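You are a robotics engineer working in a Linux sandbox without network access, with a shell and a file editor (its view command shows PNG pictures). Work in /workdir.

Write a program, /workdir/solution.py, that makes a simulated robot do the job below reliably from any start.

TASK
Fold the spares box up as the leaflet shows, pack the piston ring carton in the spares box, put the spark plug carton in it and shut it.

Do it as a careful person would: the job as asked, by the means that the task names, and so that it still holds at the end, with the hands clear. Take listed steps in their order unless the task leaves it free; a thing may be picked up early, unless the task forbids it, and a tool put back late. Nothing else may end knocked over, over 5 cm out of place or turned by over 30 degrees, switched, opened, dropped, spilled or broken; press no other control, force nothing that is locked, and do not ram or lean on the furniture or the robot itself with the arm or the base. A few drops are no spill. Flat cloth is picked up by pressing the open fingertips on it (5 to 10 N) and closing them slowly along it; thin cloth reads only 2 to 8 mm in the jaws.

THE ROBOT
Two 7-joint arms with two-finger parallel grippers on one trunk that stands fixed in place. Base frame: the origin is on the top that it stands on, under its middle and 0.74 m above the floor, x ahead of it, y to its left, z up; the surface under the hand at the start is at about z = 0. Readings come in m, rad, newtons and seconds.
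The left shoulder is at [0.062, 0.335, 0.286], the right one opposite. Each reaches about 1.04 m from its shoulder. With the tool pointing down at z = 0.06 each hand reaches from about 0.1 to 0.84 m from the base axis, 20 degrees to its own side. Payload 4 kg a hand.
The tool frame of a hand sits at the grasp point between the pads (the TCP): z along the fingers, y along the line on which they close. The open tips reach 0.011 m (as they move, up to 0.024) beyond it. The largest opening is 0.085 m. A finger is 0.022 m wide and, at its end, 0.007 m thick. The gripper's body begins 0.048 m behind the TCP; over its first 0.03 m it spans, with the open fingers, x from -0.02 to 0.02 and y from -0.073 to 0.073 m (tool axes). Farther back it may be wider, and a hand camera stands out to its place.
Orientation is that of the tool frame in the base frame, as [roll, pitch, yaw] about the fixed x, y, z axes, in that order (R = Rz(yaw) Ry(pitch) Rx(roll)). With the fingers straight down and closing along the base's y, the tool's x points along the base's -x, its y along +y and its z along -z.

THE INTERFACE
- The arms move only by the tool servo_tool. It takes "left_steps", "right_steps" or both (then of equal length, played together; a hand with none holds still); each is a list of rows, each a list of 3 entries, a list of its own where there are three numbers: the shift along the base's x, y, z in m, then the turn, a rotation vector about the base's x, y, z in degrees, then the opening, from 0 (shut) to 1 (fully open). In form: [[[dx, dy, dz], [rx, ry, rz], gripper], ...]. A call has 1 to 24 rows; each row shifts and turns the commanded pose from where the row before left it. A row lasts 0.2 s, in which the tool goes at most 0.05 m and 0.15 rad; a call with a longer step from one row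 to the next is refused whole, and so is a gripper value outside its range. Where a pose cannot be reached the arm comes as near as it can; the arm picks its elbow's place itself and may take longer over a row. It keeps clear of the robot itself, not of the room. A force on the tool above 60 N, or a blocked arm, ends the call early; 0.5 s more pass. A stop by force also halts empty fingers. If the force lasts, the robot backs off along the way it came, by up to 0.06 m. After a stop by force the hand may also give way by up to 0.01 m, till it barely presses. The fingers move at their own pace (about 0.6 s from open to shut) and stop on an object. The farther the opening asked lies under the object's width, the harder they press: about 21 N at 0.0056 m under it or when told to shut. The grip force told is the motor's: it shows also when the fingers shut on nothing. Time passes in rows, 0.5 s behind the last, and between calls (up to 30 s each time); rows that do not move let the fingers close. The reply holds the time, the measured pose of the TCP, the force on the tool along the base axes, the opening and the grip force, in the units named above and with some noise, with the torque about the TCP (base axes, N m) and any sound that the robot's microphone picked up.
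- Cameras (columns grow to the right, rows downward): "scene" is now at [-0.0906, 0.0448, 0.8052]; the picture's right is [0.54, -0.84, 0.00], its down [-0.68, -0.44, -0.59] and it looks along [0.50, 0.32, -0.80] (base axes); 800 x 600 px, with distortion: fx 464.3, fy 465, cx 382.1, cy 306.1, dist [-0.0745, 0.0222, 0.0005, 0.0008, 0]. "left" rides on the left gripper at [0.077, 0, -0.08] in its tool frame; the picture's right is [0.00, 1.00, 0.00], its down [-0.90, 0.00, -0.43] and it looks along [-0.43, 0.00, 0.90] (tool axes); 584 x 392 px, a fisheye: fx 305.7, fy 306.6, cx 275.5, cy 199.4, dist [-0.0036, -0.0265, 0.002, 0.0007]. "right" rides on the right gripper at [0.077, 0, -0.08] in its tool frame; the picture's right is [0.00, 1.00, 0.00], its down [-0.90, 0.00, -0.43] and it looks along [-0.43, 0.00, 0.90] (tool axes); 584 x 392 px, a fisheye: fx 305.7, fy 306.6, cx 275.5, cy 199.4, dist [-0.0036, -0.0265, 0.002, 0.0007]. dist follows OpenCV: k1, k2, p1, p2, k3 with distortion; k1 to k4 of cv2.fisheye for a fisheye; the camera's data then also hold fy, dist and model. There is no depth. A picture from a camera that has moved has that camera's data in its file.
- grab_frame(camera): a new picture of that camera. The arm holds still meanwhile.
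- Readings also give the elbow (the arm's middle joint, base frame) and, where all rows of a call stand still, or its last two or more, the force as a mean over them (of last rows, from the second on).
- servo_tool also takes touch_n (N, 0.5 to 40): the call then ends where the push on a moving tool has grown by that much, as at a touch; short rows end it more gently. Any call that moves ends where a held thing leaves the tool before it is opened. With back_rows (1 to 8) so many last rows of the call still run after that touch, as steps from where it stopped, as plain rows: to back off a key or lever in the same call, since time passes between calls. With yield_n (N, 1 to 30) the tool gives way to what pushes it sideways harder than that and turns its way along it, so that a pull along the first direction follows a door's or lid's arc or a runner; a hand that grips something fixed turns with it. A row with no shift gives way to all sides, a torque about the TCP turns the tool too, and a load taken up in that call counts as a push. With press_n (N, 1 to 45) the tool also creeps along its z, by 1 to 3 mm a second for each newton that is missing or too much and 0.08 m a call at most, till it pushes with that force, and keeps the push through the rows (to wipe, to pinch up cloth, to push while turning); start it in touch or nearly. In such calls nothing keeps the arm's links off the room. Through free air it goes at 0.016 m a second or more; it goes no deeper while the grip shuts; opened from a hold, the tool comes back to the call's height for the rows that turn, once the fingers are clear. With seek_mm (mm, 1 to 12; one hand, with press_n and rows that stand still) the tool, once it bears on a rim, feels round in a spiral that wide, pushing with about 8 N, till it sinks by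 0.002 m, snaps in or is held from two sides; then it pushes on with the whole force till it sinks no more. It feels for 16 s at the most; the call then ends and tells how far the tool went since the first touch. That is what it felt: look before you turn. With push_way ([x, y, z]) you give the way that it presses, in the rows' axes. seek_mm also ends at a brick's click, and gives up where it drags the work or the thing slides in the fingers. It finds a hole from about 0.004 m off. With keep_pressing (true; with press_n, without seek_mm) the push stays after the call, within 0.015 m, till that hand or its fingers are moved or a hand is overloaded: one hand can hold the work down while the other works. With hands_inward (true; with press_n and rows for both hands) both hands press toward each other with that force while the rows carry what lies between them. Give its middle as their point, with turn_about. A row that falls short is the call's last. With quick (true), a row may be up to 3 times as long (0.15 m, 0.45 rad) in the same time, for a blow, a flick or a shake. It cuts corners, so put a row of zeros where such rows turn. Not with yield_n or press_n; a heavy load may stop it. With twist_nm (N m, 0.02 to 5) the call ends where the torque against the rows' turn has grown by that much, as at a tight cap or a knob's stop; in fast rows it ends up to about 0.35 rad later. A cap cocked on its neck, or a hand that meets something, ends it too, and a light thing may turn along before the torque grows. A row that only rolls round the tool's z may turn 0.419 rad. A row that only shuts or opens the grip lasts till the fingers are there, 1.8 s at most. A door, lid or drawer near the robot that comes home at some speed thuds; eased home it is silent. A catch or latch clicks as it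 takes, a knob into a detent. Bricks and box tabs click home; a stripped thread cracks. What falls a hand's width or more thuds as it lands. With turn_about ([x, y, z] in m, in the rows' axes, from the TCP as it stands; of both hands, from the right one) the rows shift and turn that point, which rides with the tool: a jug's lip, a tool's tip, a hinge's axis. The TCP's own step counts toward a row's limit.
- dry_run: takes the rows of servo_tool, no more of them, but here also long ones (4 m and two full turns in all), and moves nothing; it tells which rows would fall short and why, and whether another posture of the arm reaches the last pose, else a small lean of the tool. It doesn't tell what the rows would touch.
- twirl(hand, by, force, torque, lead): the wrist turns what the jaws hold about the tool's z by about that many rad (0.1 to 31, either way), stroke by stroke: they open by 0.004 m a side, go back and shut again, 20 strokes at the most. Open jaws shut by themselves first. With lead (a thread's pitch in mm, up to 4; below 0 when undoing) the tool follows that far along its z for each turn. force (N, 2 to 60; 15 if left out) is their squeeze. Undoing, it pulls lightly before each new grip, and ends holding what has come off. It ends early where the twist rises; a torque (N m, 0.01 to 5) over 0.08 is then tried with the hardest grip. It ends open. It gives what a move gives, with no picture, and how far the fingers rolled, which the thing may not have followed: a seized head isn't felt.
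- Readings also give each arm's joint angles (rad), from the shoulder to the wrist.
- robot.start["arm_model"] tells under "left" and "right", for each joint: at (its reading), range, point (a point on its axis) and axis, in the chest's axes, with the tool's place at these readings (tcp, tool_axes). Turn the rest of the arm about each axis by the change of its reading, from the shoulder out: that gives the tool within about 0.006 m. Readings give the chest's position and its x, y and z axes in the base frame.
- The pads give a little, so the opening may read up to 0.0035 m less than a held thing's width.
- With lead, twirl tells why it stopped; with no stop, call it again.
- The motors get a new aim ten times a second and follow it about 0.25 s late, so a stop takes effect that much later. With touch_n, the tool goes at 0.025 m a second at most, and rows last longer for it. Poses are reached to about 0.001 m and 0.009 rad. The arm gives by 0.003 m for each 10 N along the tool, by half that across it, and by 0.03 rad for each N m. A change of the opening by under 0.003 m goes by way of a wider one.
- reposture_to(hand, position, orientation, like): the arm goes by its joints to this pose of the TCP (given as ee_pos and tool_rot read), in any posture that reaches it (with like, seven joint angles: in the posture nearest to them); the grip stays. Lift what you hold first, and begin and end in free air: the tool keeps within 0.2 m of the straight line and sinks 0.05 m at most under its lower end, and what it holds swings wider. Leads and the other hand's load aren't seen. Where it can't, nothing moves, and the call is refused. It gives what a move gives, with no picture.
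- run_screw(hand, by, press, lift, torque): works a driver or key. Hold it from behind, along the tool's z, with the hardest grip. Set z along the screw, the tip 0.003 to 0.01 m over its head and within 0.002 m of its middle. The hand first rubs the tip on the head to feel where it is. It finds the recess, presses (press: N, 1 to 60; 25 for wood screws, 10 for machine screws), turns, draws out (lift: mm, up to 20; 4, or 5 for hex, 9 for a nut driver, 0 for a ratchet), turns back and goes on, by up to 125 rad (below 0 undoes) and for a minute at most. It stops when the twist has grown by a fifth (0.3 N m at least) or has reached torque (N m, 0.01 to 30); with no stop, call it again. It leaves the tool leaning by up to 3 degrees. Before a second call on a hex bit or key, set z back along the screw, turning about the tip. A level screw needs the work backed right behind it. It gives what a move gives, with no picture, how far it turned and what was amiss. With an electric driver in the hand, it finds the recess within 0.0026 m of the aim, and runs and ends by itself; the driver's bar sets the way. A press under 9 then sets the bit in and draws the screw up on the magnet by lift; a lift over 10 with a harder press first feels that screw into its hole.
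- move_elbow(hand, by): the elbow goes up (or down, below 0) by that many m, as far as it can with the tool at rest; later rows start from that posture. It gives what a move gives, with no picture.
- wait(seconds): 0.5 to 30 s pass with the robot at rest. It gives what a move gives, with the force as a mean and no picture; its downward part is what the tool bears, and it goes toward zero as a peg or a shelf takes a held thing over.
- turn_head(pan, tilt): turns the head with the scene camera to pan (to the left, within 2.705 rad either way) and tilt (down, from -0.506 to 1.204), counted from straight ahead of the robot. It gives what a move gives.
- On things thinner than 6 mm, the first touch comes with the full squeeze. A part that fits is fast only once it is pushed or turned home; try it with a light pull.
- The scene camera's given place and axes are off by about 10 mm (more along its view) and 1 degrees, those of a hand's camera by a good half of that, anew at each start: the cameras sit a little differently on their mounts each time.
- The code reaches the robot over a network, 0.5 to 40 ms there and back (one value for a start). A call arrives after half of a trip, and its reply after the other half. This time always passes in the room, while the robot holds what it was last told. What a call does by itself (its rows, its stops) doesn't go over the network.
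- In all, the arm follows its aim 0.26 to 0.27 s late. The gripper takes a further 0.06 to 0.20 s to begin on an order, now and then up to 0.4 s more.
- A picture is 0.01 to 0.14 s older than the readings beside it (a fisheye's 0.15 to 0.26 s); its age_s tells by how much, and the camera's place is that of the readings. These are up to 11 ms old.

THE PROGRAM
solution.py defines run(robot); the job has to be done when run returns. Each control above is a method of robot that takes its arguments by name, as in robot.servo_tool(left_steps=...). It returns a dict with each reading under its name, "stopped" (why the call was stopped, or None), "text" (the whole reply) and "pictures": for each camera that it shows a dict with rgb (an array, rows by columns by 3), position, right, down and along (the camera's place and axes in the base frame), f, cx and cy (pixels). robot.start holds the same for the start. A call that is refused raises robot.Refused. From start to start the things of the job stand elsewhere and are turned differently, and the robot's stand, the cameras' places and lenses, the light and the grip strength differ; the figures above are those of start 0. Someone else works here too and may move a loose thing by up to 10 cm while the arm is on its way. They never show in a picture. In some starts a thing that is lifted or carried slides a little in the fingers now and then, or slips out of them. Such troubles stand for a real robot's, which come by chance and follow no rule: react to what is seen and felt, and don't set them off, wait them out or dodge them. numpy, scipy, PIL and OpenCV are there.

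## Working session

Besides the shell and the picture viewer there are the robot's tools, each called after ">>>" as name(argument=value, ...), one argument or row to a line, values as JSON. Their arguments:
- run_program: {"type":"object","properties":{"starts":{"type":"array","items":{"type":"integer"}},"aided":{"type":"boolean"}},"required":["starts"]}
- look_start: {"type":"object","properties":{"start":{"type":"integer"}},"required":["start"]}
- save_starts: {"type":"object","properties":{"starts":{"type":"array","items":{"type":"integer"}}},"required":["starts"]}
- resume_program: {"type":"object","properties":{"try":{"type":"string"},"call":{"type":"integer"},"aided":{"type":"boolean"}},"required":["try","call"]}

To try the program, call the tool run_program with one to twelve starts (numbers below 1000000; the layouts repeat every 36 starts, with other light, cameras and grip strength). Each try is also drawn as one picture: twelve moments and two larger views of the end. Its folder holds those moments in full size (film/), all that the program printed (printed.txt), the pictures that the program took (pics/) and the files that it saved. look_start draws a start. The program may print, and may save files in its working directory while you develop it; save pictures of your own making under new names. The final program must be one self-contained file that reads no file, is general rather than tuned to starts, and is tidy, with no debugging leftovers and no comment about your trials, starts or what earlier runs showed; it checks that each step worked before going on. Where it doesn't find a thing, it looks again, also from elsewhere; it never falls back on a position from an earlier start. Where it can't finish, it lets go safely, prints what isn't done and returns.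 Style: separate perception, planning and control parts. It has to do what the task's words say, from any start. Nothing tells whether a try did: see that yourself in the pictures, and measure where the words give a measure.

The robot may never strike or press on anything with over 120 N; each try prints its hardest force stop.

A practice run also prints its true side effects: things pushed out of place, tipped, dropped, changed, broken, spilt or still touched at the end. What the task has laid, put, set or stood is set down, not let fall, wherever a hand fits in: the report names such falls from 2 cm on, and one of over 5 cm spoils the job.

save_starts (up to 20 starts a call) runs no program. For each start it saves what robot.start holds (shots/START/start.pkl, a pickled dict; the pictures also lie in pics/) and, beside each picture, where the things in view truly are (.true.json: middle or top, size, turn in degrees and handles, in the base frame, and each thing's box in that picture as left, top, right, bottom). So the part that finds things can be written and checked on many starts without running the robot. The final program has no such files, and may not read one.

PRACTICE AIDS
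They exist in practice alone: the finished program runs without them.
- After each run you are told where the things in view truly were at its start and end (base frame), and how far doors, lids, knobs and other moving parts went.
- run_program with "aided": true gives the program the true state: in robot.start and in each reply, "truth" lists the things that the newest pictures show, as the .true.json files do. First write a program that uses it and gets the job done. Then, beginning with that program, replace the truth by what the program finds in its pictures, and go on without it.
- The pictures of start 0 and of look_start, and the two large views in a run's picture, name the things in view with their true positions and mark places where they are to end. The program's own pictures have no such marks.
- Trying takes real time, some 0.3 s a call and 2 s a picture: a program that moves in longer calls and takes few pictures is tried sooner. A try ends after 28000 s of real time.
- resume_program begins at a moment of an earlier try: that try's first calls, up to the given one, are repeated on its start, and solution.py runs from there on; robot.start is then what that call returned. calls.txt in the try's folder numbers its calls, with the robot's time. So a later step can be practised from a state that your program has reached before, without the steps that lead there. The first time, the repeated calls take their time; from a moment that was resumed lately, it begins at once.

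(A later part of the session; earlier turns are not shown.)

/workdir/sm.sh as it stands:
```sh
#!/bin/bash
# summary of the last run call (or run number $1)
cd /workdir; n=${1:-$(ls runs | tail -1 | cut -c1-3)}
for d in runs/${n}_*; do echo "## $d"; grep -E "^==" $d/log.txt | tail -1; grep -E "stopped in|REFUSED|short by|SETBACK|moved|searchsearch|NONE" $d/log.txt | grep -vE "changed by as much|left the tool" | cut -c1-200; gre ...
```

>>> run_program(
  starts=[40,76,148,184,2,8,17,21,27,28],
  aided=true,
)

```text
start 40: the program ran to its end; ended at 1135 s after 484 calls; force stops 0; side effects: none; picture: runs/067_start40/film.png
truly, at the start (base frame, m): spares box middle [0.061, -0.174, 0.002], turned 179.0 degrees; piston ring carton middle [0.118, 0.08, 0.009], turned 126.0 degrees; spares box inside top [0.061, -0.176, 0.003], turned 179.0 degrees; spark plug carton middle [0.044, 0.241, 0.011], turned -25.0 degrees; idle screw middle [0.433, -0.502, 0.079], turned to 180.0 degrees (shut 0.0, open 540.0); pilot jet middle [0.445, -0.465, 0.083], turned -70.0 degrees; throttle lever middle [0.42, -0.493, 0.047], turned to -0.0 degrees (shut 0.0, open 75.0); choke knob middle [0.398, -0.468, 0.054], slid to 0.0 (shut 0.0, open 0.013); float bowl middle [0.522, -0.646, 0.02], turned -48.0 degrees; stripped carburettor middle [0.443, -0.458, 0.046], turned -70.0 degrees; fallen leaf middle [0.434, -0.702, 0.001], turned -120.0 degrees; jet needle middle [0.52, -0.539, 0.001], turned -44.0 degrees; fallen leaf middle [0.502, -0.738, 0.001], turned -95.0 degrees; box leaflet middle [0.351, 0.041, 0.133], turned -101.0 degrees; short screwdriver middle [0.615, -0.563, 0.01], turned -90.0 degrees; big screwdriver middle [0.257, -0.611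, 0.013], turned 33.0 degrees
truly, at the end (base frame, m): spares box middle [0.582, 0.293, 0.002], turned 45.0 degrees; spares box inside top [0.581, 0.294, 0.003], turned 45.0 degrees; box leaflet middle [0.346, 0.042, 0.133], turned -102.0 degrees; idle screw middle [0.433, -0.502, 0.079], turned to 180.0 degrees (shut 0.0, open 540.0); stripped carburettor middle [0.443, -0.458, 0.046], turned -70.0 degrees; choke knob middle [0.398, -0.468, 0.054], slid to 0.0 (shut 0.0, open 0.013); twin float middle [0.504, -0.351, 0.009], turned -67.0 degrees; throttle lever middle [0.42, -0.493, 0.047], turned to -0.0 degrees (shut 0.0, open 75.0); diaphragm cover middle [0.564, -0.34, 0.009], turned -80.0 degrees; bowl screw middle [0.51, -0.387, 0.003], turned 9.0 degrees; plunger nut middle [0.478, -0.314, 0.006], turned -125.0 degrees; slide spring middle [0.559, -0.288, 0.008], turned 17.0 degrees; spares box left lid wing middle [0.522, 0.238, 0.035], turned to 90.9 degrees (shut 90.0, open 0.0); spares box left side middle [0.521, 0.231, 0.027], turned to 89.3 degrees (shut 90.0, open 0.0); bowl screw middle [0.504, -0.271, 0.003], turned -19.0 degrees; main jet middle [0.528, -0.269, 0.004], turned 4.0 degrees
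truly, parts that move: idle screw turns from 0 (shut) to 540 (open) degrees: 180 at the start, 180 to 180 on the way, 180 at the end; throttle lever turns from 0 (shut) to 75 (open) degrees: -0 at the start, -0 to -0 on the way, -0 at the end; choke knob slides from 0 (shut) to 13 (open) mm: 0 at the start, 0 to 0 on the way, 0 at the end; spares box left front ear turns from 90 (shut) to 0 (open) degrees: -0 at the start, -25.9 to 168.1 on the way, 89.6 at the end; spares box left side turns from 90 (shut) to 0 (open) degrees: -0 at the start, -0 to 145.5 on the way, 89.3 at the end; spares box left back ear turns from 90 (shut) to 0 (open) degrees: 0 at the start, -25.9 to 169 on the way, 89.4 at the end; spares box left lid wing turns from 90 (shut) to 0 (open) degrees: 0 at the start, 0 to 155 on the way, 90.9 at the end; spares box back wall turns from 90 (shut) to 0 (open) degrees: -0 at the start, -0.1 to 90.5 on the way, 87.4 at the end

start 76: the program ran to its end; ended at 1101 s after 468 calls; force stops 0; side effects: none; picture: runs/067_start76/film.png
truly, at the start (base frame, m): spares box middle [0.061, -0.174, 0.002], turned 179.0 degrees; piston ring carton middle [0.118, 0.08, 0.009], turned 126.0 degrees; spares box inside top [0.061, -0.176, 0.003], turned 179.0 degrees; spark plug carton middle [0.044, 0.241, 0.011], turned -25.0 degrees; idle screw middle [0.433, -0.502, 0.079], turned to 180.0 degrees (shut 0.0, open 540.0); box leaflet middle [0.351, 0.041, 0.133], turned -101.0 degrees; pilot jet middle [0.445, -0.465, 0.083], turned -70.0 degrees; throttle lever middle [0.42, -0.493, 0.047], turned to -0.0 degrees (shut 0.0, open 75.0); choke knob middle [0.398, -0.468, 0.054], slid to 0.0 (shut 0.0, open 0.013); stripped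 carburettor middle [0.443, -0.458, 0.046], turned -70.0 degrees; float bowl middle [0.522, -0.646, 0.02], turned -48.0 degrees; fallen leaf middle [0.434, -0.702, 0.001], turned -120.0 degrees; float pin middle [0.503, -0.574, 0.001], turned -37.0 degrees; throttle slide middle [0.622, -0.238, 0.018], turned -108.0 degrees; jet needle middle [0.52, -0.539, 0.001], turned -44.0 degrees; fallen leaf middle [0.502, -0.738, 0.001], turned -95.0 degrees
truly, at the end (base frame, m): spares box middle [0.59, 0.296, 0.002], turned 45.0 degrees; spares box inside top [0.589, 0.297, 0.003], turned 45.0 degrees; box leaflet middle [0.344, 0.037, 0.133], turned -102.0 degrees; idle screw middle [0.433, -0.502, 0.079], turned to 180.0 degrees (shut 0.0, open 540.0); stripped carburettor middle [0.443, -0.458, 0.046], turned -70.0 degrees; choke knob middle [0.398, -0.468, 0.054], slid to 0.0 (shut 0.0, open 0.013); twin float middle [0.504, -0.351, 0.009], turned -67.0 degrees; throttle lever middle [0.42, -0.493, 0.047], turned to -0.0 degrees (shut 0.0, open 75.0); diaphragm cover middle [0.564, -0.34, 0.009], turned -80.0 degrees; plunger nut middle [0.478, -0.314, 0.006], turned -125.0 degrees; spares box left lid wing middle [0.529, 0.241, 0.034], turned to 91.0 degrees (shut 90.0, open 0.0); spares box left side middle [0.529, 0.235, 0.027], turned to 89.4 degrees (shut 90.0, open 0.0); slide spring middle [0.559, -0.288, 0.008], turned 17.0 degrees; main jet middle [0.528, -0.269, 0.004], turned 4.0 degrees; printed wrapper middle [0.542, -0.287, 0.0], its own corners [[0.388, -0.261, 0.006], [0.511, -0.44, 0.0], [0.696, -0.313, 0.004], [0.573, -0.134, 0.007]], 100% lying open; fallen leaf middle [0.623, -0.337, 0.002], turned -115.0 degrees
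truly, parts that move: idle screw turns from 0 (shut) to 540 (open) degrees: 180 at the start, 180 to 180 on the way, 180 at the end; throttle lever turns from 0 (shut) to 75 (open) degrees: -0 at the start, -0 to -0 on the way, -0 at the end; choke knob slides from 0 (shut) to 13 (open) mm: 0 at the start, 0 to 0 on the way, 0 at the end; spares box left front ear turns from 90 (shut) to 0 (open) degrees: -0 at the start, -22.5 to 166.4 on the way, 89.6 at the end; spares box left side turns from 90 (shut) to 0 (open) degrees: -0 at the start, -0 to 144.2 on the way, 89.4 at the end; spares box left back ear turns from 90 (shut) to 0 (open) degrees: 0 at the start, -22.4 to 167 on the way, 89.4 at the end; spares box left lid wing turns from 90 (shut) to 0 (open) degrees: 0 at the start, 0 to 155.2 on the way, 91 at the end; spares box back wall turns from 90 (shut) to 0 (open) degrees: -0 at the start, -0.2 to 90.5 on the way, 87.5 at the end

start 148: the program ran to its end; ended at 87 s after 49 calls; force stops 0; side effects: none; picture: runs/067_start148/film.png
truly, at the start (base frame, m): spares box middle [0.061, -0.174, 0.002], turned 179.0 degrees; piston ring carton middle [0.118, 0.08, 0.009], turned 126.0 degrees; spares box inside top [0.061, -0.176, 0.003], turned 179.0 degrees; spark plug carton middle [0.044, 0.241, 0.011], turned -25.0 degrees; idle screw middle [0.433, -0.502, 0.079], turned to 180.0 degrees (shut 0.0, open 540.0); pilot jet middle [0.445, -0.465, 0.083], turned -70.0 degrees; box leaflet middle [0.351, 0.041, 0.133], turned -101.0 degrees; throttle lever middle [0.42, -0.493, 0.047], turned to -0.0 degrees (shut 0.0, open 75.0); choke knob middle [0.398, -0.468, 0.054], slid to 0.0 (shut 0.0, open 0.013); stripped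 carburettor middle [0.443, -0.458, 0.046], turned -70.0 degrees; float bowl middle [0.522, -0.646, 0.02], turned -48.0 degrees; throttle slide middle [0.622, -0.238, 0.018], turned -108.0 degrees; fallen leaf middle [0.434, -0.702, 0.001], turned -120.0 degrees; float pin middle [0.503, -0.574, 0.001], turned -37.0 degrees; main jet middle [0.528, -0.269, 0.004], turned 4.0 degrees; jet needle middle [0.52, -0.539, 0.001], turned -44.0 degrees
truly, at the end (base frame, m): spares box middle [0.061, -0.174, 0.002], turned 179.0 degrees; piston ring carton middle [0.118, 0.08, 0.009], turned 126.0 degrees; spares box inside top [0.061, -0.176, 0.003], turned 179.0 degrees; spark plug carton middle [0.044, 0.241, 0.011], turned -25.0 degrees; idle screw middle [0.433, -0.502, 0.079], turned to 180.0 degrees (shut 0.0, open 540.0); stripped carburettor middle [0.443, -0.458, 0.046], turned -70.0 degrees; choke knob middle [0.398, -0.468, 0.054], slid to 0.0 (shut 0.0, open 0.013); twin float middle [0.504, -0.351, 0.009], turned -67.0 degrees; throttle lever middle [0.42, -0.493, 0.047], turned to -0.0 degrees (shut 0.0, open 75.0); diaphragm cover middle [0.564, -0.341, 0.009], turned -80.0 degrees; plunger nut middle [0.478, -0.314, 0.006], turned -125.0 degrees; slide spring middle [0.559, -0.288, 0.008], turned 17.0 degrees; box leaflet middle [0.478, 0.177, 0.133], turned -69.0 degrees; main jet middle [0.528, -0.269, 0.004], turned 4.0 degrees; printed wrapper middle [0.542, -0.287, 0.0], its own corners [[0.388, -0.261, 0.006], [0.511, -0.44, 0.0], [0.696, -0.313, 0.004], [0.573, -0.134, 0.007]], 100% lying open; fallen leaf middle [0.623, -0.337, 0.002], turned -115.0 degrees
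truly, parts that move: idle screw turns from 0 (shut) to 540 (open) degrees: 180 at the start, 180 to 180 on the way, 180 at the end; throttle lever turns from 0 (shut) to 75 (open) degrees: -0 at the start, -0 to -0 on the way, -0 at the end; choke knob slides from 0 (shut) to 13 (open) mm: 0 at the start, 0 to 0 on the way, 0 at the end; spares box left front ear turns from 90 (shut) to 0 (open) degrees: -0 at the start, -0 to -0 on the way, -0 at the end

start 184: the program ran to its end; ended at 221 s after 112 calls; force stops 0; side effects: none; picture: runs/067_start184/film.png
truly, at the start (base frame, m): spares box middle [0.061, -0.174, 0.002], turned 179.0 degrees; piston ring carton middle [0.118, 0.08, 0.009], turned 126.0 degrees; spares box inside top [0.061, -0.176, 0.003], turned 179.0 degrees; spark plug carton middle [0.044, 0.241, 0.011], turned -25.0 degrees; pilot jet middle [0.445, -0.465, 0.083], turned -70.0 degrees; idle screw middle [0.433, -0.502, 0.079], turned to 180.0 degrees (shut 0.0, open 540.0); box leaflet middle [0.351, 0.041, 0.133], turned -101.0 degrees; choke knob middle [0.398, -0.468, 0.054], slid to 0.0 (shut 0.0, open 0.013); throttle lever middle [0.42, -0.493, 0.047], turned to -0.0 degrees (shut 0.0, open 75.0); stripped carburettor middle [0.443, -0.458, 0.046], turned -70.0 degrees; jet needle middle [0.52, -0.539, 0.001], turned -44.0 degrees; bowl screw middle [0.51, -0.387, 0.003], turned 9.0 degrees; twin float middle [0.504, -0.351, 0.009], turned -67.0 degrees; short screwdriver middle [0.615, -0.563, 0.01], turned -90.0 degrees; float bowl middle [0.522, -0.646, 0.02], turned -48.0 degrees; bowl screw middle [0.46, -0.339, 0.003], turned 72.0 degrees
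truly, at the end (base frame, m): spares box middle [0.061, -0.174, 0.002], turned 179.0 degrees; piston ring carton middle [0.118, 0.08, 0.009], turned 126.0 degrees; spares box inside top [0.061, -0.176, 0.003], turned 179.0 degrees; spark plug carton middle [0.044, 0.241, 0.011], turned -25.0 degrees; box leaflet middle [0.351, 0.041, 0.133], turned -101.0 degrees; idle screw middle [0.433, -0.502, 0.079], turned to 180.0 degrees (shut 0.0, open 540.0); stripped carburettor middle [0.443, -0.458, 0.046], turned -70.0 degrees; choke knob middle [0.398, -0.468, 0.054], slid to 0.0 (shut 0.0, open 0.013); twin float middle [0.504, -0.351, 0.009], turned -67.0 degrees; throttle lever middle [0.42, -0.493, 0.047], turned to -0.0 degrees (shut 0.0, open 75.0); diaphragm cover middle [0.564, -0.341, 0.009], turned -80.0 degrees; plunger nut middle [0.478, -0.314, 0.006], turned -125.0 degrees; slide spring middle [0.559, -0.288, 0.008], turned 17.0 degrees; main jet middle [0.528, -0.269, 0.004], turned 4.0 degrees; printed wrapper middle [0.542, -0.287, 0.0], its own corners [[0.388, -0.261, 0.006], [0.511, -0.44, 0.0], [0.696, -0.313, 0.004], [0.573, -0.134, 0.007]], 100% lying open; fallen leaf middle [0.623, -0.337, 0.002], turned -115.0 degrees
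truly, parts that move: idle screw turns from 0 (shut) to 540 (open) degrees: 180 at the start, 180 to 180 on the way, 180 at the end; choke knob slides from 0 (shut) to 13 (open) mm: 0 at the start, 0 to 0 on the way, 0 at the end; throttle lever turns from 0 (shut) to 75 (open) degrees: -0 at the start, -0 to -0 on the way, -0 at the end; spares box left front ear turns from 90 (shut) to 0 (open) degrees: -0 at the start, -0 to -0 on the way, -0 at the end; spares box left side turns from 90 (shut) to 0 (open) degrees: -0 at the start, -0 to -0 on the way, -0 at the end; spares box inner wall turns from 90 (shut) to 0 (open) degrees: -0 at the start, -0 to -0 on the way, -0 at the end; spares box wall top turns from 90 (shut) to 0 (open) degrees: -0 at the start, -0 to -0 on the way, -0 at the end; spares box front wall turns from 90 (shut) to 0 (open) degrees: -0 at the start, -0 to -0 on the way, -0 at the end

start 2: the program ran to its end; ended at 751 s after 329 calls; force stops 0; side effects: none; picture: runs/067_start2/film.png
truly, at the start (base frame, m): spares box middle [0.365, 0.336, 0.002], turned 46.0 degrees; piston ring carton middle [0.573, 0.041, 0.009], turned -67.0 degrees; spares box inside top [0.364, 0.337, 0.003], turned 46.0 degrees; spark plug carton middle [0.635, 0.2, 0.011], turned -106.0 degrees; bottle cap middle [0.587, -0.615, 0.194], turned 135.0 degrees; solvent bottle middle [0.587, -0.615, 0.099], turned 135.0 degrees; wash pan middle [0.75, -0.453, 0.051], turned 135.0 degrees; spares box right lid wing middle [0.298, 0.543, 0.002], turned to 0.0 degrees (shut 90.0, open 0.0); spares box right back ear middle [0.374, 0.484, 0.002], turned to 0.0 degrees (shut 90.0, open 0.0); spares box right side middle [0.444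, 0.416, 0.002], turned to -0.0 degrees (shut 90.0, open 0.0); spares box lid middle [0.23, 0.468, 0.002], turned to 0.0 degrees (shut 90.0, open 0.0); spares box back wall middle [0.296, 0.404, 0.002], turned to -0.0 degrees (shut 90.0, open 0.0); spares box lid flap middle [0.167, 0.529, 0.002], turned to 0.0 degrees (shut 90.0, open 0.0); clean cotton waste middle [0.846, -0.296, 0.016]; spares box right front ear middle [0.513, 0.348, 0.002], turned to -0.0 degrees (shut 90.0, open 0.0)
truly, at the end (base frame, m): spares box middle [0.515, 0.223, 0.002], turned 44.0 degrees; pebble middle [0.52, -0.042, 0.002], turned -175.0 degrees; sweet wrapper middle [0.514, -0.065, 0.0], its own corners [[0.527, -0.048, 0.0], [0.492, -0.067, 0.0], [0.5, -0.082, 0.0], [0.535, -0.064, 0.0]], 100% lying open; spares box back wall middle [0.464, 0.274, 0.027], turned to 87.5 degrees (shut 90.0, open 0.0); spares box left back ear middle [0.426, 0.231, 0.027], turned to 89.4 degrees (shut 90.0, open 0.0); spares box lid middle [0.51, 0.228, 0.053], turned to 91.8 degrees (shut 90.0, open 0.0); spares box wall top middle [0.563, 0.174, 0.053], turned to 81.1 degrees (shut 90.0, open 0.0); fallen leaf middle [0.785, -0.036, 0.002], turned 18.0 degrees; spares box left lid wing middle [0.454, 0.168, 0.034], turned to 89.7 degrees (shut 90.0, open 0.0); spares box front wall middle [0.565, 0.171, 0.027], turned to 89.5 degrees (shut 90.0, open 0.0); spares box inner wall middle [0.56, 0.176, 0.028], turned to 98.0 degrees (shut 90.0, open 0.0); spares box lid flap middle [0.557, 0.18, 0.033], turned to 87.8 degrees (shut 90.0, open 0.0); spares box left side middle [0.453, 0.162, 0.027], turned to 89.2 degrees (shut 90.0, open 0.0); spares box right lid wing middle [0.571, 0.283,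 0.034], turned to 89.4 degrees (shut 90.0, open 0.0); fallen leaf middle [0.768, 0.073, 0.002], turned 100.0 degrees; spares box right side middle [0.577, 0.283, 0.027], turned to 89.6 degrees (shut 90.0, open 0.0)
truly, parts that move: spares box right lid wing turns from 90 (shut) to 0 (open) degrees: 0 at the start, 0 to 152.5 on the way, 89.4 at the end; spares box right back ear turns from 90 (shut) to 0 (open) degrees: 0 at the start, -25.1 to 164.4 on the way, 89.4 at the end; spares box right side turns from 90 (shut) to 0 (open) degrees: -0 at the start, -0 to 145.2 on the way, 89.6 at the end; spares box lid turns from 90 (shut) to 0 (open) degrees: 0 at the start, -0.5 to 91.8 on the way, 91.8 at the end; spares box back wall turns from 90 (shut) to 0 (open) degrees: -0 at the start, -0.1 to 90.5 on the way, 87.5 at the end; spares box lid flap turns from 90 (shut) to 0 (open) degrees: 0 at the start, 0 to 107.1 on the way, 87.8 at the end; spares box right front ear turns from 90 (shut) to 0 (open) degrees: -0 at the start, -25.1 to 167.9 on the way, 89.6 at the end; spares box front wall turns from 90 (shut) to 0 (open) degrees: -0 at the start, -0.1 to 90.6 on the way, 89.5 at the end

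start 8: the program ran to its end; ended at 690 s after 305 calls; force stops 0; side effects: none; picture: runs/067_start8/film.png
truly, at the start (base frame, m): spares box middle [0.333, 0.37, 0.002], turned 53.0 degrees; piston ring carton middle [0.598, 0.053, 0.009], turned -17.0 degrees; spares box inside top [0.331, 0.371, 0.003], turned 53.0 degrees; spark plug carton middle [0.608, 0.311, 0.011], turned 1.0 degrees; bottle cap middle [0.587, -0.544, 0.194], turned 135.0 degrees; solvent bottle middle [0.587, -0.544, 0.099], turned 135.0 degrees; wash pan middle [0.75, -0.382, 0.051], turned 135.0 degrees; spares box right back ear middle [0.323, 0.518, 0.002], turned to 0.0 degrees (shut 90.0, open 0.0); spares box right side middle [0.401, 0.46, 0.002], turned to -0.0 degrees (shut 90.0, open 0.0); spares box right lid wing middle [0.241, 0.567, 0.002], turned to 0.0 degrees (shut 90.0, open 0.0); spares box right front ear middle [0.478, 0.4, 0.002], turned to -0.0 degrees (shut 90.0, open 0.0); spares box back wall middle [0.255, 0.429, 0.002], turned to -0.0 degrees (shut 90.0, open 0.0); spares box lid middle [0.182, 0.485, 0.002], turned to 0.0 degrees (shut 90.0, open 0.0); spares box front wall middle [0.41, 0.311, 0.002], turned to -0.0 degrees (shut 90.0, open 0.0); spares box lid flap middle [0.112, 0.538, 0.002], turned to 0.0 degrees (shut 90.0, open 0.0); spares box wall top middle [0.433, 0.294, 0.002], turned to -0.0 degrees (shut 90.0, open 0.0)
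truly, at the end (base frame, m): spares box middle [0.515, 0.222, 0.002], turned 45.0 degrees; spares box inside top [0.514, 0.224, 0.003], turned 45.0 degrees; sweet wrapper middle [0.514, 0.006, 0.0], its own corners [[0.527, 0.023, 0.0], [0.492, 0.004, 0.0], [0.5, -0.012, 0.0], [0.535, 0.007, 0.0]], 100% lying open; pebble middle [0.52, 0.029, 0.002], turned -175.0 degrees; spares box back wall middle [0.463, 0.274, 0.027], turned to 87.5 degrees (shut 90.0, open 0.0); spares box lid middle [0.51, 0.227, 0.053], turned to 92.0 degrees (shut 90.0, open 0.0); spares box wall top middle [0.564, 0.174, 0.053], turned to 80.7 degrees (shut 90.0, open 0.0); spares box left lid wing middle [0.455, 0.167, 0.034], turned to 90.1 degrees (shut 90.0, open 0.0); spares box front wall middle [0.566, 0.172, 0.027], turned to 89.5 degrees (shut 90.0, open 0.0); spares box left side middle [0.454, 0.161, 0.027], turned to 89.2 degrees (shut 90.0, open 0.0); spares box right lid wing middle [0.57, 0.284, 0.034], turned to 88.6 degrees (shut 90.0, open 0.0); spares box inner wall middle [0.561, 0.177, 0.028], turned to 98.4 degrees (shut 90.0, open 0.0); spares box lid flap middle [0.558, 0.18, 0.033], turned to 87.6 degrees (shut 90.0, open 0.0); fallen leaf middle [0.785, 0.035, 0.002], turned 18.0 degrees; spares box right side middle [0.576, 0.284, 0.027], turned to 89.7 degrees (shut 90.0, open 0.0); fallen leaf middle [0.768, 0.144, 0.002], turned 100.0 degrees
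truly, parts that move: spares box right back ear turns from 90 (shut) to 0 (open) degrees: 0 at the start, -24.9 to 168.3 on the way, 89.4 at the end; spares box right side turns from 90 (shut) to 0 (open) degrees: -0 at the start, -0 to 145.2 on the way, 89.7 at the end; spares box right lid wing turns from 90 (shut) to 0 (open) degrees: 0 at the start, 0 to 150.7 on the way, 88.6 at the end; spares box right front ear turns from 90 (shut) to 0 (open) degrees: -0 at the start, -24.9 to 167.3 on the way, 89.6 at the end; spares box back wall turns from 90 (shut) to 0 (open) degrees: -0 at the start, -0.2 to 90.5 on the way, 87.5 at the end; spares box lid turns from 90 (shut) to 0 (open) degrees: 0 at the start, -0.5 to 92 on the way, 92 at the end; spares box front wall turns from 90 (shut) to 0 (open) degrees: -0 at the start, -0 to 90.6 on the way, 89.5 at the end; spares box lid flap turns from 90 (shut) to 0 (open) degrees: 0 at the start, 0 to 108.2 on the way, 87.6 at the end

start 17: the program ran to its end; ended at 719 s after 319 calls; force stops 0; side effects: none; picture: runs/067_start17/film.png
truly, at the start (base frame, m): spares box middle [0.321, 0.301, 0.002], turned 31.0 degrees; piston ring carton middle [0.547, 0.115, 0.009], turned -1.0 degrees; spares box inside top [0.32, 0.302, 0.003], turned 31.0 degrees; spark plug carton middle [0.675, 0.007, 0.011], turned 64.0 degrees; bottle cap middle [0.587, -0.615, 0.194], turned 135.0 degrees; solvent bottle middle [0.587, -0.615, 0.099], turned 135.0 degrees; spares box right back ear middle [0.369, 0.441, 0.002], turned to 0.0 degrees (shut 90.0, open 0.0); spares box right side middle [0.418, 0.358, 0.002], turned to -0.0 degrees (shut 90.0, open 0.0); spares box right lid wing middle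 [0.311, 0.518, 0.002], turned to 0.0 degrees (shut 90.0, open 0.0); wash pan middle [0.75, -0.453, 0.051], turned 135.0 degrees; spares box right front ear middle [0.467, 0.274, 0.002], turned to -0.0 degrees (shut 90.0, open 0.0); spares box back wall middle [0.272, 0.385, 0.002], turned to -0.0 degrees (shut 90.0, open 0.0); spares box lid middle [0.225, 0.464, 0.002], turned to 0.0 degrees (shut 90.0, open 0.0); spares box front wall middle [0.371, 0.217, 0.002], turned to -0.0 degrees (shut 90.0, open 0.0); spares box lid flap middle [0.181, 0.539, 0.002], turned to 0.0 degrees (shut 90.0, open 0.0); spares box wall top middle [0.385, 0.192, 0.002], turned to -0.0 degrees (shut 90.0, open 0.0)
truly, at the end (base frame, m): spares box middle [0.514, 0.222, 0.002], turned 45.0 degrees; spares box inside top [0.513, 0.223, 0.003], turned 45.0 degrees; pebble middle [0.52, -0.042, 0.002], turned -175.0 degrees; sweet wrapper middle [0.514, -0.065, 0.0], its own corners [[0.527, -0.048, 0.0], [0.492, -0.067, 0.0], [0.5, -0.082, 0.0], [0.535, -0.064, 0.0]], 100% lying open; spares box back wall middle [0.463, 0.273, 0.027], turned to 87.5 degrees (shut 90.0, open 0.0); spares box left back ear middle [0.425, 0.229, 0.027], turned to 89.5 degrees (shut 90.0, open 0.0); spares box lid middle [0.509, 0.227, 0.053], turned to 92.0 degrees (shut 90.0, open 0.0); spares box wall top middle [0.563, 0.173, 0.053], turned to 82.1 degrees (shut 90.0, open 0.0); fallen leaf middle [0.785, -0.036, 0.002], turned 18.0 degrees; spares box front wall middle [0.565, 0.171, 0.027], turned to 89.5 degrees (shut 90.0, open 0.0); spares box left lid wing middle [0.454, 0.167, 0.034], turned to 91.0 degrees (shut 90.0, open 0.0); spares box inner wall middle [0.56, 0.176, 0.028], turned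 to 97.1 degrees (shut 90.0, open 0.0); spares box lid flap middle [0.557, 0.179, 0.033], turned to 87.6 degrees (shut 90.0, open 0.0); fallen leaf middle [0.768, 0.073, 0.002], turned 100.0 degrees; spares box left side middle [0.453, 0.16, 0.027], turned to 89.2 degrees (shut 90.0, open 0.0); spares box right lid wing middle [0.57, 0.283, 0.034], turned to 90.3 degrees (shut 90.0, open 0.0)
truly, parts that move: spares box right back ear turns from 90 (shut) to 0 (open) degrees: 0 at the start, -25.6 to 168.4 on the way, 89.4 at the end; spares box right side turns from 90 (shut) to 0 (open) degrees: -0 at the start, -0 to 145.4 on the way, 89.5 at the end; spares box right lid wing turns from 90 (shut) to 0 (open) degrees: 0 at the start, 0 to 153.9 on the way, 90.3 at the end; spares box right front ear turns from 90 (shut) to 0 (open) degrees: -0 at the start, -25.6 to 166 on the way, 89.6 at the end; spares box back wall turns from 90 (shut) to 0 (open) degrees: -0 at the start, -0.2 to 90.5 on the way, 87.5 at the end; spares box lid turns from 90 (shut) to 0 (open) degrees: 0 at the start, -0.4 to 92 on the way, 92 at the end; spares box front wall turns from 90 (shut) to 0 (open) degrees: -0 at the start, -0 to 90.8 on the way, 89.5 at the end; spares box lid flap turns from 90 (shut) to 0 (open) degrees: 0 at the start, 0 to 104.6 on the way, 87.6 at the end

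start 21: the program ran to its end; ended at 726 s after 320 calls; force stops 0; side effects: none; picture: runs/067_start21/film.png
truly, at the start (base frame, m): spares box middle [0.326, 0.321, 0.002], turned 21.0 degrees; piston ring carton middle [0.535, 0.078, 0.009], turned -27.0 degrees; spares box inside top [0.325, 0.323, 0.003], turned 21.0 degrees; spark plug carton middle [0.539, 0.204, 0.011], turned -156.0 degrees; bottle cap middle [0.587, -0.615, 0.194], turned 135.0 degrees; solvent bottle middle [0.587, -0.615, 0.099], turned 135.0 degrees; spares box right lid wing middle [0.351, 0.537, 0.002], turned to 0.0 degrees (shut 90.0, open 0.0); wash pan middle [0.75, -0.453, 0.051], turned 135.0 degrees; spares box right back ear middle [0.395, 0.452, 0.002], turned to 0.0 degrees (shut 90.0, open 0.0); spares box lid flap middle [0.226, 0.579, 0.002], turned to 0.0 degrees (shut 90.0, open 0.0); spares box lid middle [0.257, 0.498, 0.002], turned to 0.0 degrees (shut 90.0, open 0.0); spares box back wall middle [0.291, 0.412, 0.002], turned to -0.0 degrees (shut 90.0, open 0.0); spares box right side middle [0.431, 0.362, 0.002], turned to -0.0 degrees (shut 90.0, open 0.0); spares box left lid wing middle [0.162, 0.464, 0.002], turned to 0.0 degrees (shut 90.0, open 0.0); clean cotton waste middle [0.846, -0.296, 0.016]
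truly, at the end (base frame, m): spares box inside top [0.513, 0.223, 0.003], turned 45.0 degrees; pebble middle [0.52, -0.042, 0.002], turned -175.0 degrees; sweet wrapper middle [0.514, -0.065, 0.0], its own corners [[0.527, -0.048, 0.0], [0.492, -0.067, 0.0], [0.5, -0.082, 0.0], [0.535, -0.064, 0.0]], 100% lying open; spares box back wall middle [0.463, 0.273, 0.027], turned to 87.6 degrees (shut 90.0, open 0.0); spares box lid middle [0.509, 0.227, 0.052], turned to 93.2 degrees (shut 90.0, open 0.0); spares box wall top middle [0.562, 0.173, 0.053], turned to 81.0 degrees (shut 90.0, open 0.0); spares box left lid wing middle [0.453, 0.167, 0.032], turned to 90.8 degrees (shut 90.0, open 0.0); fallen leaf middle [0.785, -0.036, 0.002], turned 18.0 degrees; spares box front wall middle [0.565, 0.171, 0.027], turned to 89.5 degrees (shut 90.0, open 0.0); spares box left side middle [0.453, 0.161, 0.027], turned to 90.1 degrees (shut 90.0, open 0.0); spares box inner wall middle [0.56, 0.176, 0.028], turned to 98.1 degrees (shut 90.0, open 0.0); spares box right lid wing middle [0.57, 0.283, 0.032], turned to 89.3 degrees (shut 90.0, open 0.0); spares box lid flap middle [0.557, 0.179, 0.03], turned to 86.5 degrees (shut 90.0, open 0.0); fallen leaf middle [0.768, 0.073, 0.002], turned 100.0 degrees; spares box right side middle [0.576, 0.283, 0.027], turned to 89.8 degrees (shut 90.0, open 0.0); box leaflet middle [0.211, 0.055, 0.133], turned 130.0 degrees
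truly, parts that move: spares box right lid wing turns from 90 (shut) to 0 (open) degrees: 0 at the start, 0 to 151.8 on the way, 89.3 at the end; spares box right back ear turns from 90 (shut) to 0 (open) degrees: 0 at the start, -23.6 to 165.6 on the way, 89.5 at the end; spares box lid flap turns from 90 (shut) to 0 (open) degrees: 0 at the start, 0 to 107.3 on the way, 86.5 at the end; spares box lid turns from 90 (shut) to 0 (open) degrees: 0 at the start, -0.5 to 93.2 on the way, 93.2 at the end; spares box back wall turns from 90 (shut) to 0 (open) degrees: -0 at the start, -0.2 to 90.5 on the way, 87.6 at the end; spares box right side turns from 90 (shut) to 0 (open) degrees: -0 at the start, -0 to 144.7 on the way, 89.8 at the end; spares box left lid wing turns from 90 (shut) to 0 (open) degrees: 0 at the start, 0 to 154.6 on the way, 90.8 at the end; spares box front wall turns from 90 (shut) to 0 (open) degrees: -0 at the start, -0 to 89.9 on the way, 89.5 at the end

start 27: the program ran to its end; ended at 695 s after 305 calls; force stops 0; side effects: none; picture: runs/067_start27/film.png
truly, at the start (base frame, m): spares box middle [0.341, 0.297, 0.002], turned 62.0 degrees; piston ring carton middle [0.626, 0.065, 0.009], turned 148.0 degrees; spares box inside top [0.339, 0.298, 0.003], turned 62.0 degrees; spark plug carton middle [0.538, 0.134, 0.011], turned 40.0 degrees; box leaflet middle [0.21, 0.042, 0.133], turned 130.0 degrees; spares box left front ear middle [0.374, 0.152, 0.002], turned to -0.0 degrees (shut 90.0, open 0.0); pebble middle [0.52, -0.042, 0.002], turned -175.0 degrees; spares box right back ear middle [0.308, 0.441, 0.002], turned to 0.0 degrees (shut 90.0, open 0.0); sweet wrapper middle [0.514, -0.065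, 0.0], its own corners [[0.527, -0.048, 0.0], [0.492, -0.067, 0.0], [0.5, -0.082, 0.0], [0.535, -0.064, 0.0]], 100% lying open; spares box right side middle [0.394, 0.396, 0.002], turned to -0.0 degrees (shut 90.0, open 0.0); spares box right lid wing middle [0.219, 0.477, 0.002], turned to 0.0 degrees (shut 90.0, open 0.0); spares box left side middle [0.288, 0.198, 0.002], turned to -0.0 degrees (shut 90.0, open 0.0); spares box right front ear middle [0.48, 0.35, 0.002], turned to -0.0 degrees (shut 90.0, open 0.0); spares box back wall middle [0.255, 0.343, 0.002], turned to -0.0 degrees (shut 90.0, open 0.0); spares box inner wall middle [0.477, 0.224, 0.002], turned to -0.0 degrees (shut 90.0, open 0.0); spares box wall top middle [0.452, 0.238, 0.002], turned to -0.0 degrees (shut 90.0, open 0.0)
truly, at the end (base frame, m): spares box middle [0.515, 0.223, 0.002], turned 45.0 degrees; spares box inside top [0.514, 0.224, 0.003], turned 45.0 degrees; pebble middle [0.52, -0.042, 0.002], turned -175.0 degrees; sweet wrapper middle [0.514, -0.065, 0.0], its own corners [[0.527, -0.048, 0.0], [0.492, -0.067, 0.0], [0.5, -0.082, 0.0], [0.535, -0.064, 0.0]], 100% lying open; spares box back wall middle [0.464, 0.275, 0.027], turned to 87.5 degrees (shut 90.0, open 0.0); spares box lid middle [0.51, 0.228, 0.052], turned to 92.6 degrees (shut 90.0, open 0.0); spares box left back ear middle [0.426, 0.231, 0.027], turned to 89.6 degrees (shut 90.0, open 0.0); spares box wall top middle [0.564, 0.174, 0.053], turned to 81.0 degrees (shut 90.0, open 0.0); fallen leaf middle [0.785, -0.036, 0.002], turned 18.0 degrees; spares box left lid wing middle [0.455, 0.169, 0.033], turned to 91.5 degrees (shut 90.0, open 0.0); spares box front wall middle [0.566, 0.172, 0.027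], turned to 89.5 degrees (shut 90.0, open 0.0); spares box inner wall middle [0.561, 0.177, 0.028], turned to 98.1 degrees (shut 90.0, open 0.0); spares box left side middle [0.454, 0.162, 0.027], turned to 89.3 degrees (shut 90.0, open 0.0); spares box right lid wing middle [0.571, 0.284, 0.033], turned to 88.8 degrees (shut 90.0, open 0.0); spares box lid flap middle [0.558, 0.18, 0.031], turned to 87.1 degrees (shut 90.0, open 0.0); fallen leaf middle [0.768, 0.073, 0.002], turned 100.0 degrees
truly, parts that move: spares box left front ear turns from 90 (shut) to 0 (open) degrees: -0 at the start, -27.3 to 167.1 on the way, 89.6 at the end; spares box right back ear turns from 90 (shut) to 0 (open) degrees: 0 at the start, -22.9 to 166.5 on the way, 89.4 at the end; spares box right side turns from 90 (shut) to 0 (open) degrees: -0 at the start, -0 to 144.4 on the way, 89.4 at the end; spares box right lid wing turns from 90 (shut) to 0 (open) degrees: 0 at the start, 0 to 150.8 on the way, 88.8 at the end; spares box left side turns from 90 (shut) to 0 (open) degrees: -0 at the start, -0 to 146 on the way, 89.3 at the end; spares box right front ear turns from 90 (shut) to 0 (open) degrees: -0 at the start, -23 to 165.7 on the way, 89.6 at the end; spares box back wall turns from 90 (shut) to 0 (open) degrees: -0 at the start, -0.1 to 90.5 on the way, 87.5 at the end; spares box inner wall turns from 90 (shut) to 0 (open) degrees: -0 at the start, -1.6 to 108.9 on the way, 98.1 at the end

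start 28: the program ran to its end; ended at 665 s after 286 calls; force stops 0; side effects: none; picture: runs/067_start28/film.png
truly, at the start (base frame, m): spares box middle [0.383, 0.322, 0.002], turned 33.0 degrees; piston ring carton middle [0.506, 0.046, 0.009], turned 19.0 degrees; spares box inside top [0.382, 0.323, 0.003], turned 33.0 degrees; spark plug carton middle [0.63, 0.096, 0.011], turned -171.0 degrees; bottle cap middle [0.587, -0.615, 0.194], turned 135.0 degrees; solvent bottle middle [0.587, -0.615, 0.099], turned 135.0 degrees; spares box right lid wing middle [0.364, 0.538, 0.002], turned to 0.0 degrees (shut 90.0, open 0.0); spares box right back ear middle [0.425, 0.463, 0.002], turned to 0.0 degrees (shut 90.0, open 0.0); wash pan middle [0.75, -0.453, 0.051], turned 135.0 degrees; spares box right side middle [0.477, 0.382, 0.002], turned to -0.0 degrees (shut 90.0, open 0.0); spares box lid middle [0.281, 0.481, 0.002], turned to -0.0 degrees (shut 90.0, open 0.0); spares box lid flap middle [0.234, 0.555, 0.002], turned to 0.0 degrees (shut 90.0, open 0.0); spares box back wall middle [0.33, 0.404, 0.002], turned to -0.0 degrees (shut 90.0, open 0.0); spares box right front ear middle [0.53, 0.3, 0.002], turned to -0.0 degrees (shut 90.0, open 0.0); spares box left lid wing middle [0.194, 0.429, 0.002], turned to 0.0 degrees (shut 90.0, open 0.0); spares box left back ear middle [0.236, 0.343, 0.002], turned to 0.0 degrees (shut 90.0, open 0.0)
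truly, at the end (base frame, m): spares box middle [0.514, 0.223, 0.002], turned 44.0 degrees; pebble middle [0.52, -0.042, 0.002], turned -175.0 degrees; sweet wrapper middle [0.514, -0.065, 0.0], its own corners [[0.527, -0.048, 0.0], [0.492, -0.067, 0.0], [0.5, -0.082, 0.0], [0.535, -0.064, 0.0]], 100% lying open; spares box back wall middle [0.463, 0.275, 0.027], turned to 87.5 degrees (shut 90.0, open 0.0); spares box lid middle [0.509, 0.228, 0.053], turned to 91.8 degrees (shut 90.0, open 0.0); spares box left back ear middle [0.425, 0.231, 0.027], turned to 89.4 degrees (shut 90.0, open 0.0); spares box wall top middle [0.562, 0.174, 0.053], turned to 81.4 degrees (shut 90.0, open 0.0); fallen leaf middle [0.785, -0.036, 0.002], turned 18.0 degrees; spares box left lid wing middle [0.453, 0.169, 0.034], turned to 91.2 degrees (shut 90.0, open 0.0); spares box front wall middle [0.564, 0.172, 0.027], turned to 89.5 degrees (shut 90.0, open 0.0); spares box inner wall middle [0.559, 0.177, 0.028], turned to 97.7 degrees (shut 90.0, open 0.0); spares box left side middle [0.452, 0.162, 0.027], turned to 89.5 degrees (shut 90.0, open 0.0); spares box lid flap middle [0.556, 0.18, 0.033], turned to 87.8 degrees (shut 90.0, open 0.0); spares box right lid wing middle [0.57, 0.283, 0.034], turned to 89.2 degrees (shut 90.0, open 0.0); fallen leaf middle [0.768, 0.073, 0.002], turned 100.0 degrees; spares box right side middle [0.576, 0.284, 0.027], turned to 89.5 degrees (shut 90.0, open 0.0)
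truly, parts that move: spares box right lid wing turns from 90 (shut) to 0 (open) degrees: 0 at the start, 0 to 151.7 on the way, 89.2 at the end; spares box right back ear turns from 90 (shut) to 0 (open) degrees: 0 at the start, -21.1 to 167.7 on the way, 89.4 at the end; spares box right side turns from 90 (shut) to 0 (open) degrees: -0 at the start, -0 to 143.8 on the way, 89.5 at the end; spares box lid turns from 90 (shut) to 0 (open) degrees: -0 at the start, -0.6 to 91.8 on the way, 91.8 at the end; spares box lid flap turns from 90 (shut) to 0 (open) degrees: 0 at the start, 0 to 105.6 on the way, 87.8 at the end; spares box back wall turns from 90 (shut) to 0 (open) degrees: -0 at the start, -0.1 to 90.5 on the way, 87.5 at the end; spares box right front ear turns from 90 (shut) to 0 (open) degrees: -0 at the start, -21.2 to 166.1 on the way, 89.6 at the end; spares box left lid wing turns from 90 (shut) to 0 (open) degrees: 0 at the start, 0 to 155.4 on the way, 91.2 at the end
```

```bash
cd /workdir; ./sm.sh | grep -v "moved " | cut -c1-170 | grep -v searchsearch
```

```text
## runs/067_start148
== finding the blank 86s 
  SETBACK the leaflet is not in the fingers
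FAILED finding the blank  call last):
    raise Unfinished("the leaflet is not to be found")
## runs/067_start17
== tidying up 692s fw=90 wt=82 iw=97 bw=88 lid=92 fl=88 fs=90 ffe=90 fbe=89 fwi=90 ns=89 nfe=90 nbe=90 nwi=91
  SETBACK the spark plug carton slipped out of the fingers
## runs/067_start184
== finding the blank 200s 
  REFUSED reposture_to it found no way there; nothing moved
  REFUSED reposture_to it found no way there; nothing moved
  SETBACK the leaflet is not in the fingers
  REFUSED reposture_to it found no way there; nothing moved
  SETBACK the leaflet is not in the fingers
  REFUSED reposture_to it found no way there; nothing moved
  SETBACK the leaflet is not in the fingers
  REFUSED reposture_to it found no way there; nothing moved
  SETBACK the leaflet is not in the fingers
    raise Unfinished("the leaflet could not be moved")
core.Unfinished: the leaflet could not be moved
FAILED finding the blank Traceback (most recent call last):
    raise Unfinished("the leaflet could not be moved")
core.Unfinished: the leaflet could not be moved
## runs/067_start2
== tidying up 728s fw=90 wt=81 iw=98 bw=88 lid=92 fl=88 fs=90 ffe=90 fbe=89 fwi=89 ns=89 nfe=90 nbe=89 nwi=90
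  SETBACK the finger did not get behind the front wall
## runs/067_start21
== tidying up 708s fw=90 wt=81 iw=98 bw=88 lid=93 fl=86 fs=90 ffe=90 fbe=90 fwi=89 ns=90 nfe=90 nbe=90 nwi=91
## runs/067_start27
== tidying up 672s fw=90 wt=81 iw=98 bw=88 lid=93 fl=87 fs=89 ffe=90 fbe=89 fwi=89 ns=89 nfe=90 nbe=90 nwi=92
## runs/067_start28
== tidying up 674s fw=90 wt=81 iw=98 bw=88 lid=92 fl=88 fs=90 ffe=90 fbe=89 fwi=89 ns=90 nfe=90 nbe=89 nwi=91
## runs/067_start40
== tidying up 1070s fw=90 wt=81 iw=98 bw=87 lid=91 fl=88 fs=89 ffe=90 fbe=89 fwi=88 ns=89 nfe=90 nbe=89 nwi=91
  SETBACK the fingers missed the piston ring carton
## runs/067_start76
== tidying up 1048s fw=90 wt=81 iw=98 bw=88 lid=92 fl=88 fs=90 ffe=90 fbe=89 fwi=90 ns=89 nfe=90 nbe=89 nwi=91
## runs/067_start8
== tidying up 717s fw=90 wt=81 iw=98 bw=88 lid=92 fl=88 fs=90 ffe=90 fbe=89 fwi=89 ns=89 nfe=90 nbe=90 nwi=90
```

```bash
cd /workdir; ls runs | tail -12; echo; cat runs/067_start148/log.txt | cut -c1-220 | head -60
```

```text
066_start40
066_start76
067_start148
067_start17
067_start184
067_start2
067_start21
067_start27
067_start28
067_start40
067_start76
067_start8

1 0s find_blank/head_views v001_scene.pkl
2 2s sight_leaflet/fly l(107,-475,322) w86 box(-11,5,-1d) 
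3 0s sight_leaflet/head_views v003_scene.pkl box(-11,5,-1d)
  LEAFLET 0.099 [0.361 0.047] 170 ([0.351, 0.041, 0.133], -11.0, 0)
4 4s sight_leaflet/head_views box(-11,5,-1d) 
5 0s sight_leaflet/head_views v005_scene.pkl box(-11,5,-1d)
  LEAFLET 0.091 [0.349 0.025] 171 ([0.351, 0.041, 0.133], -11.0, 0)
6 6s sight_leaflet/head_views box(-11,5,-1d) 
7 0s sight_leaflet/head_views v007_scene.pkl box(-11,5,-1d)
  LEAFLET 0.123 [0.358 0.055] -11 ([0.351, 0.041, 0.133], -11.0, 0)
8 8s sight_leaflet/head_views box(-11,5,-1d) 
9 0s sight_leaflet/head_views v009_scene.pkl box(-11,5,-1d)
  LEAFLET 0.027 [0.3   0.163] -77 ([0.351, 0.041, 0.133], -11.0, 0)
10 11s sight_leaflet/head_views box(-11,5,-1d) 
11 0s sight_leaflet/head_views v011_scene.pkl box(-11,5,-1d)
  LEAFLET 0.106 [0.36  0.049] 170 ([0.351, 0.041, 0.133], -11.0, 0)
12 17s right_well_away/fly r(-271,-417,321) w24 box(-11,5,-1d) 
13 20s right_well_away/fly r(-200,-447,320) box(-11,5,-1d) 
14 25s hover_over_leaflet/fly l(290,-405,339) w86 box(-11,5,-1d) 
15 0s set_leaflet_aside/hover_over_leaflet v015_left.pkl box(-11,5,-1d)
  LEAFLET 0.106 [0.338 0.035] -10 ([0.351, 0.041, 0.133], -11.0, 0)
16 29s fly/fly l(577,-713,254) box(-11,5,-1d) 
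17 0s find_blank/set_leaflet_aside v017_left.pkl box(-11,5,-1d)
18 31s fly/fly l(701,-648,268) box(-11,5,-1d) 
19 0s find_blank/set_leaflet_aside v019_left.pkl box(-11,5,-1d)
20 37s fly/fly l(766,-593,270) box(-11,5,-1d) 
21 38s fly/fly l(769,-590,270) box(-11,5,-1d) 
22 40s set_leaflet_aside/straighten -0.39 0.70 0.13 0.91 -0.10 1.33 -1.70 like -0.43 0.69 0.00 0.92 0.00 1.53 -1.75 off 0.4 box(-11,5,-1d) 
23 0s find_blank/set_leaflet_aside v023_left.pkl box(-11,5,-1d)
24 46s hover_over_leaflet/fly l(423,-446,330) w59 box(-11,5,-1d) 
25 49s hover_over_leaflet/fly l(271,-384,340) w83 box(-11,5,-1d) 
26 51s hover_over_leaflet/straighten -0.17 0.67 -0.47 1.19 -0.46 1.74 1.30 like 0.08 0.61 0.00 1.21 0.00 1.32 1.27 off 0.7 box(-11,5,-1d) 
27 0s move_leaflet/hover_over_leaflet v027_left.pkl box(-11,5,-1d)
  LEAFLET 0.114 [0.343 0.03 ] -9 ([0.351, 0.041, 0.133], -11.0, 0)
28 52s move_leaflet/carry_leaflet l(239,-364,306) w83 box(-11,5,-1d) 
29 56s carry_leaflet/lower l(193,-325,253) w83 box(-11,5,-1d) 
30 59s carry_leaflet/set_opening l(186,-319,245) w3 box(-11,5,-1d) 
   moved box leaflet [0.351 0.041 0.133] [0.346 0.042 0.135] -99.0 tilt 1
31 60s move_leaflet/carry_leaflet l(186,-320,315) F(-0,-0,-2) w3 box(-11,5,-1d) 
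   moved box leaflet [0.346 0.042 0.135] [0.347 0.041 0.206] -99.0 tilt 1
32 63s move_leaflet/carry_leaflet l(319,-436,314) F(0,-0,-3) w3 box(-11,5,-1d) 
   moved box leaflet [0.347 0.041 0.206] [0.459 0.157 0.204] -73.0 tilt 1
33 64s move_leaflet/carry_leaflet l(419,-520,312) F(2,0,0) box(-11,5,-1d) stopped in row 7 (left hand): the held thing left the tool; the commanded pose is now the measured one
   moved box leaflet [0.459 0.157 0.204] [0.478 0.177 0.133] -69.0 tilt 0
34 65s move_leaflet/carry_leaflet r(-200,-447,320) box(-11,5,-1d) 
35 66s move_leaflet/carry_leaflet l(449,-544,314) box(-11,5,-1d) 
  SETBACK the leaflet is not in the fingers
36 70s carry_leaflet/shift l(448,-543,231) box(-11,5,-1d) 
37 71s withdraw/shift l(449,-543,231) box(-11,5,-1d) 
38 72s withdraw/shift r(-201,-447,320) box(-11,5,-1d) 
39 77s sight_leaflet/fly l(122,-476,323) w82 box(-11,5,-1d) 
40 78s sight_leaflet/fly l(104,-473,321) w85 box(-11,5,-1d) 
41 0s sight_leaflet/head_views v041_scene.pkl box(-11,5,-1d)
  LEAFLET 0.052 [0.644 0.089] 100 ([0.478, 0.177, 0.133], 21.0, 0)
42 81s sight_leaflet/head_views box(-11,5,-1d) 
43 0s sight_leaflet/head_views v043_scene.pkl box(-11,5,-1d)
  LEAFLET 0.058 [0.485 0.18 ] -159 ([0.478, 0.177, 0.133], 21.0, 0)
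44 82s sight_leaflet/head_views box(-11,5,-1d) 
45 0s sight_leaflet/head_views v045_scene.pkl box(-11,5,-1d)
  LEAFLET 0.056 [ 0.599 -0.365] -145 ([0.478, 0.177, 0.133], 21.0, 0)
```

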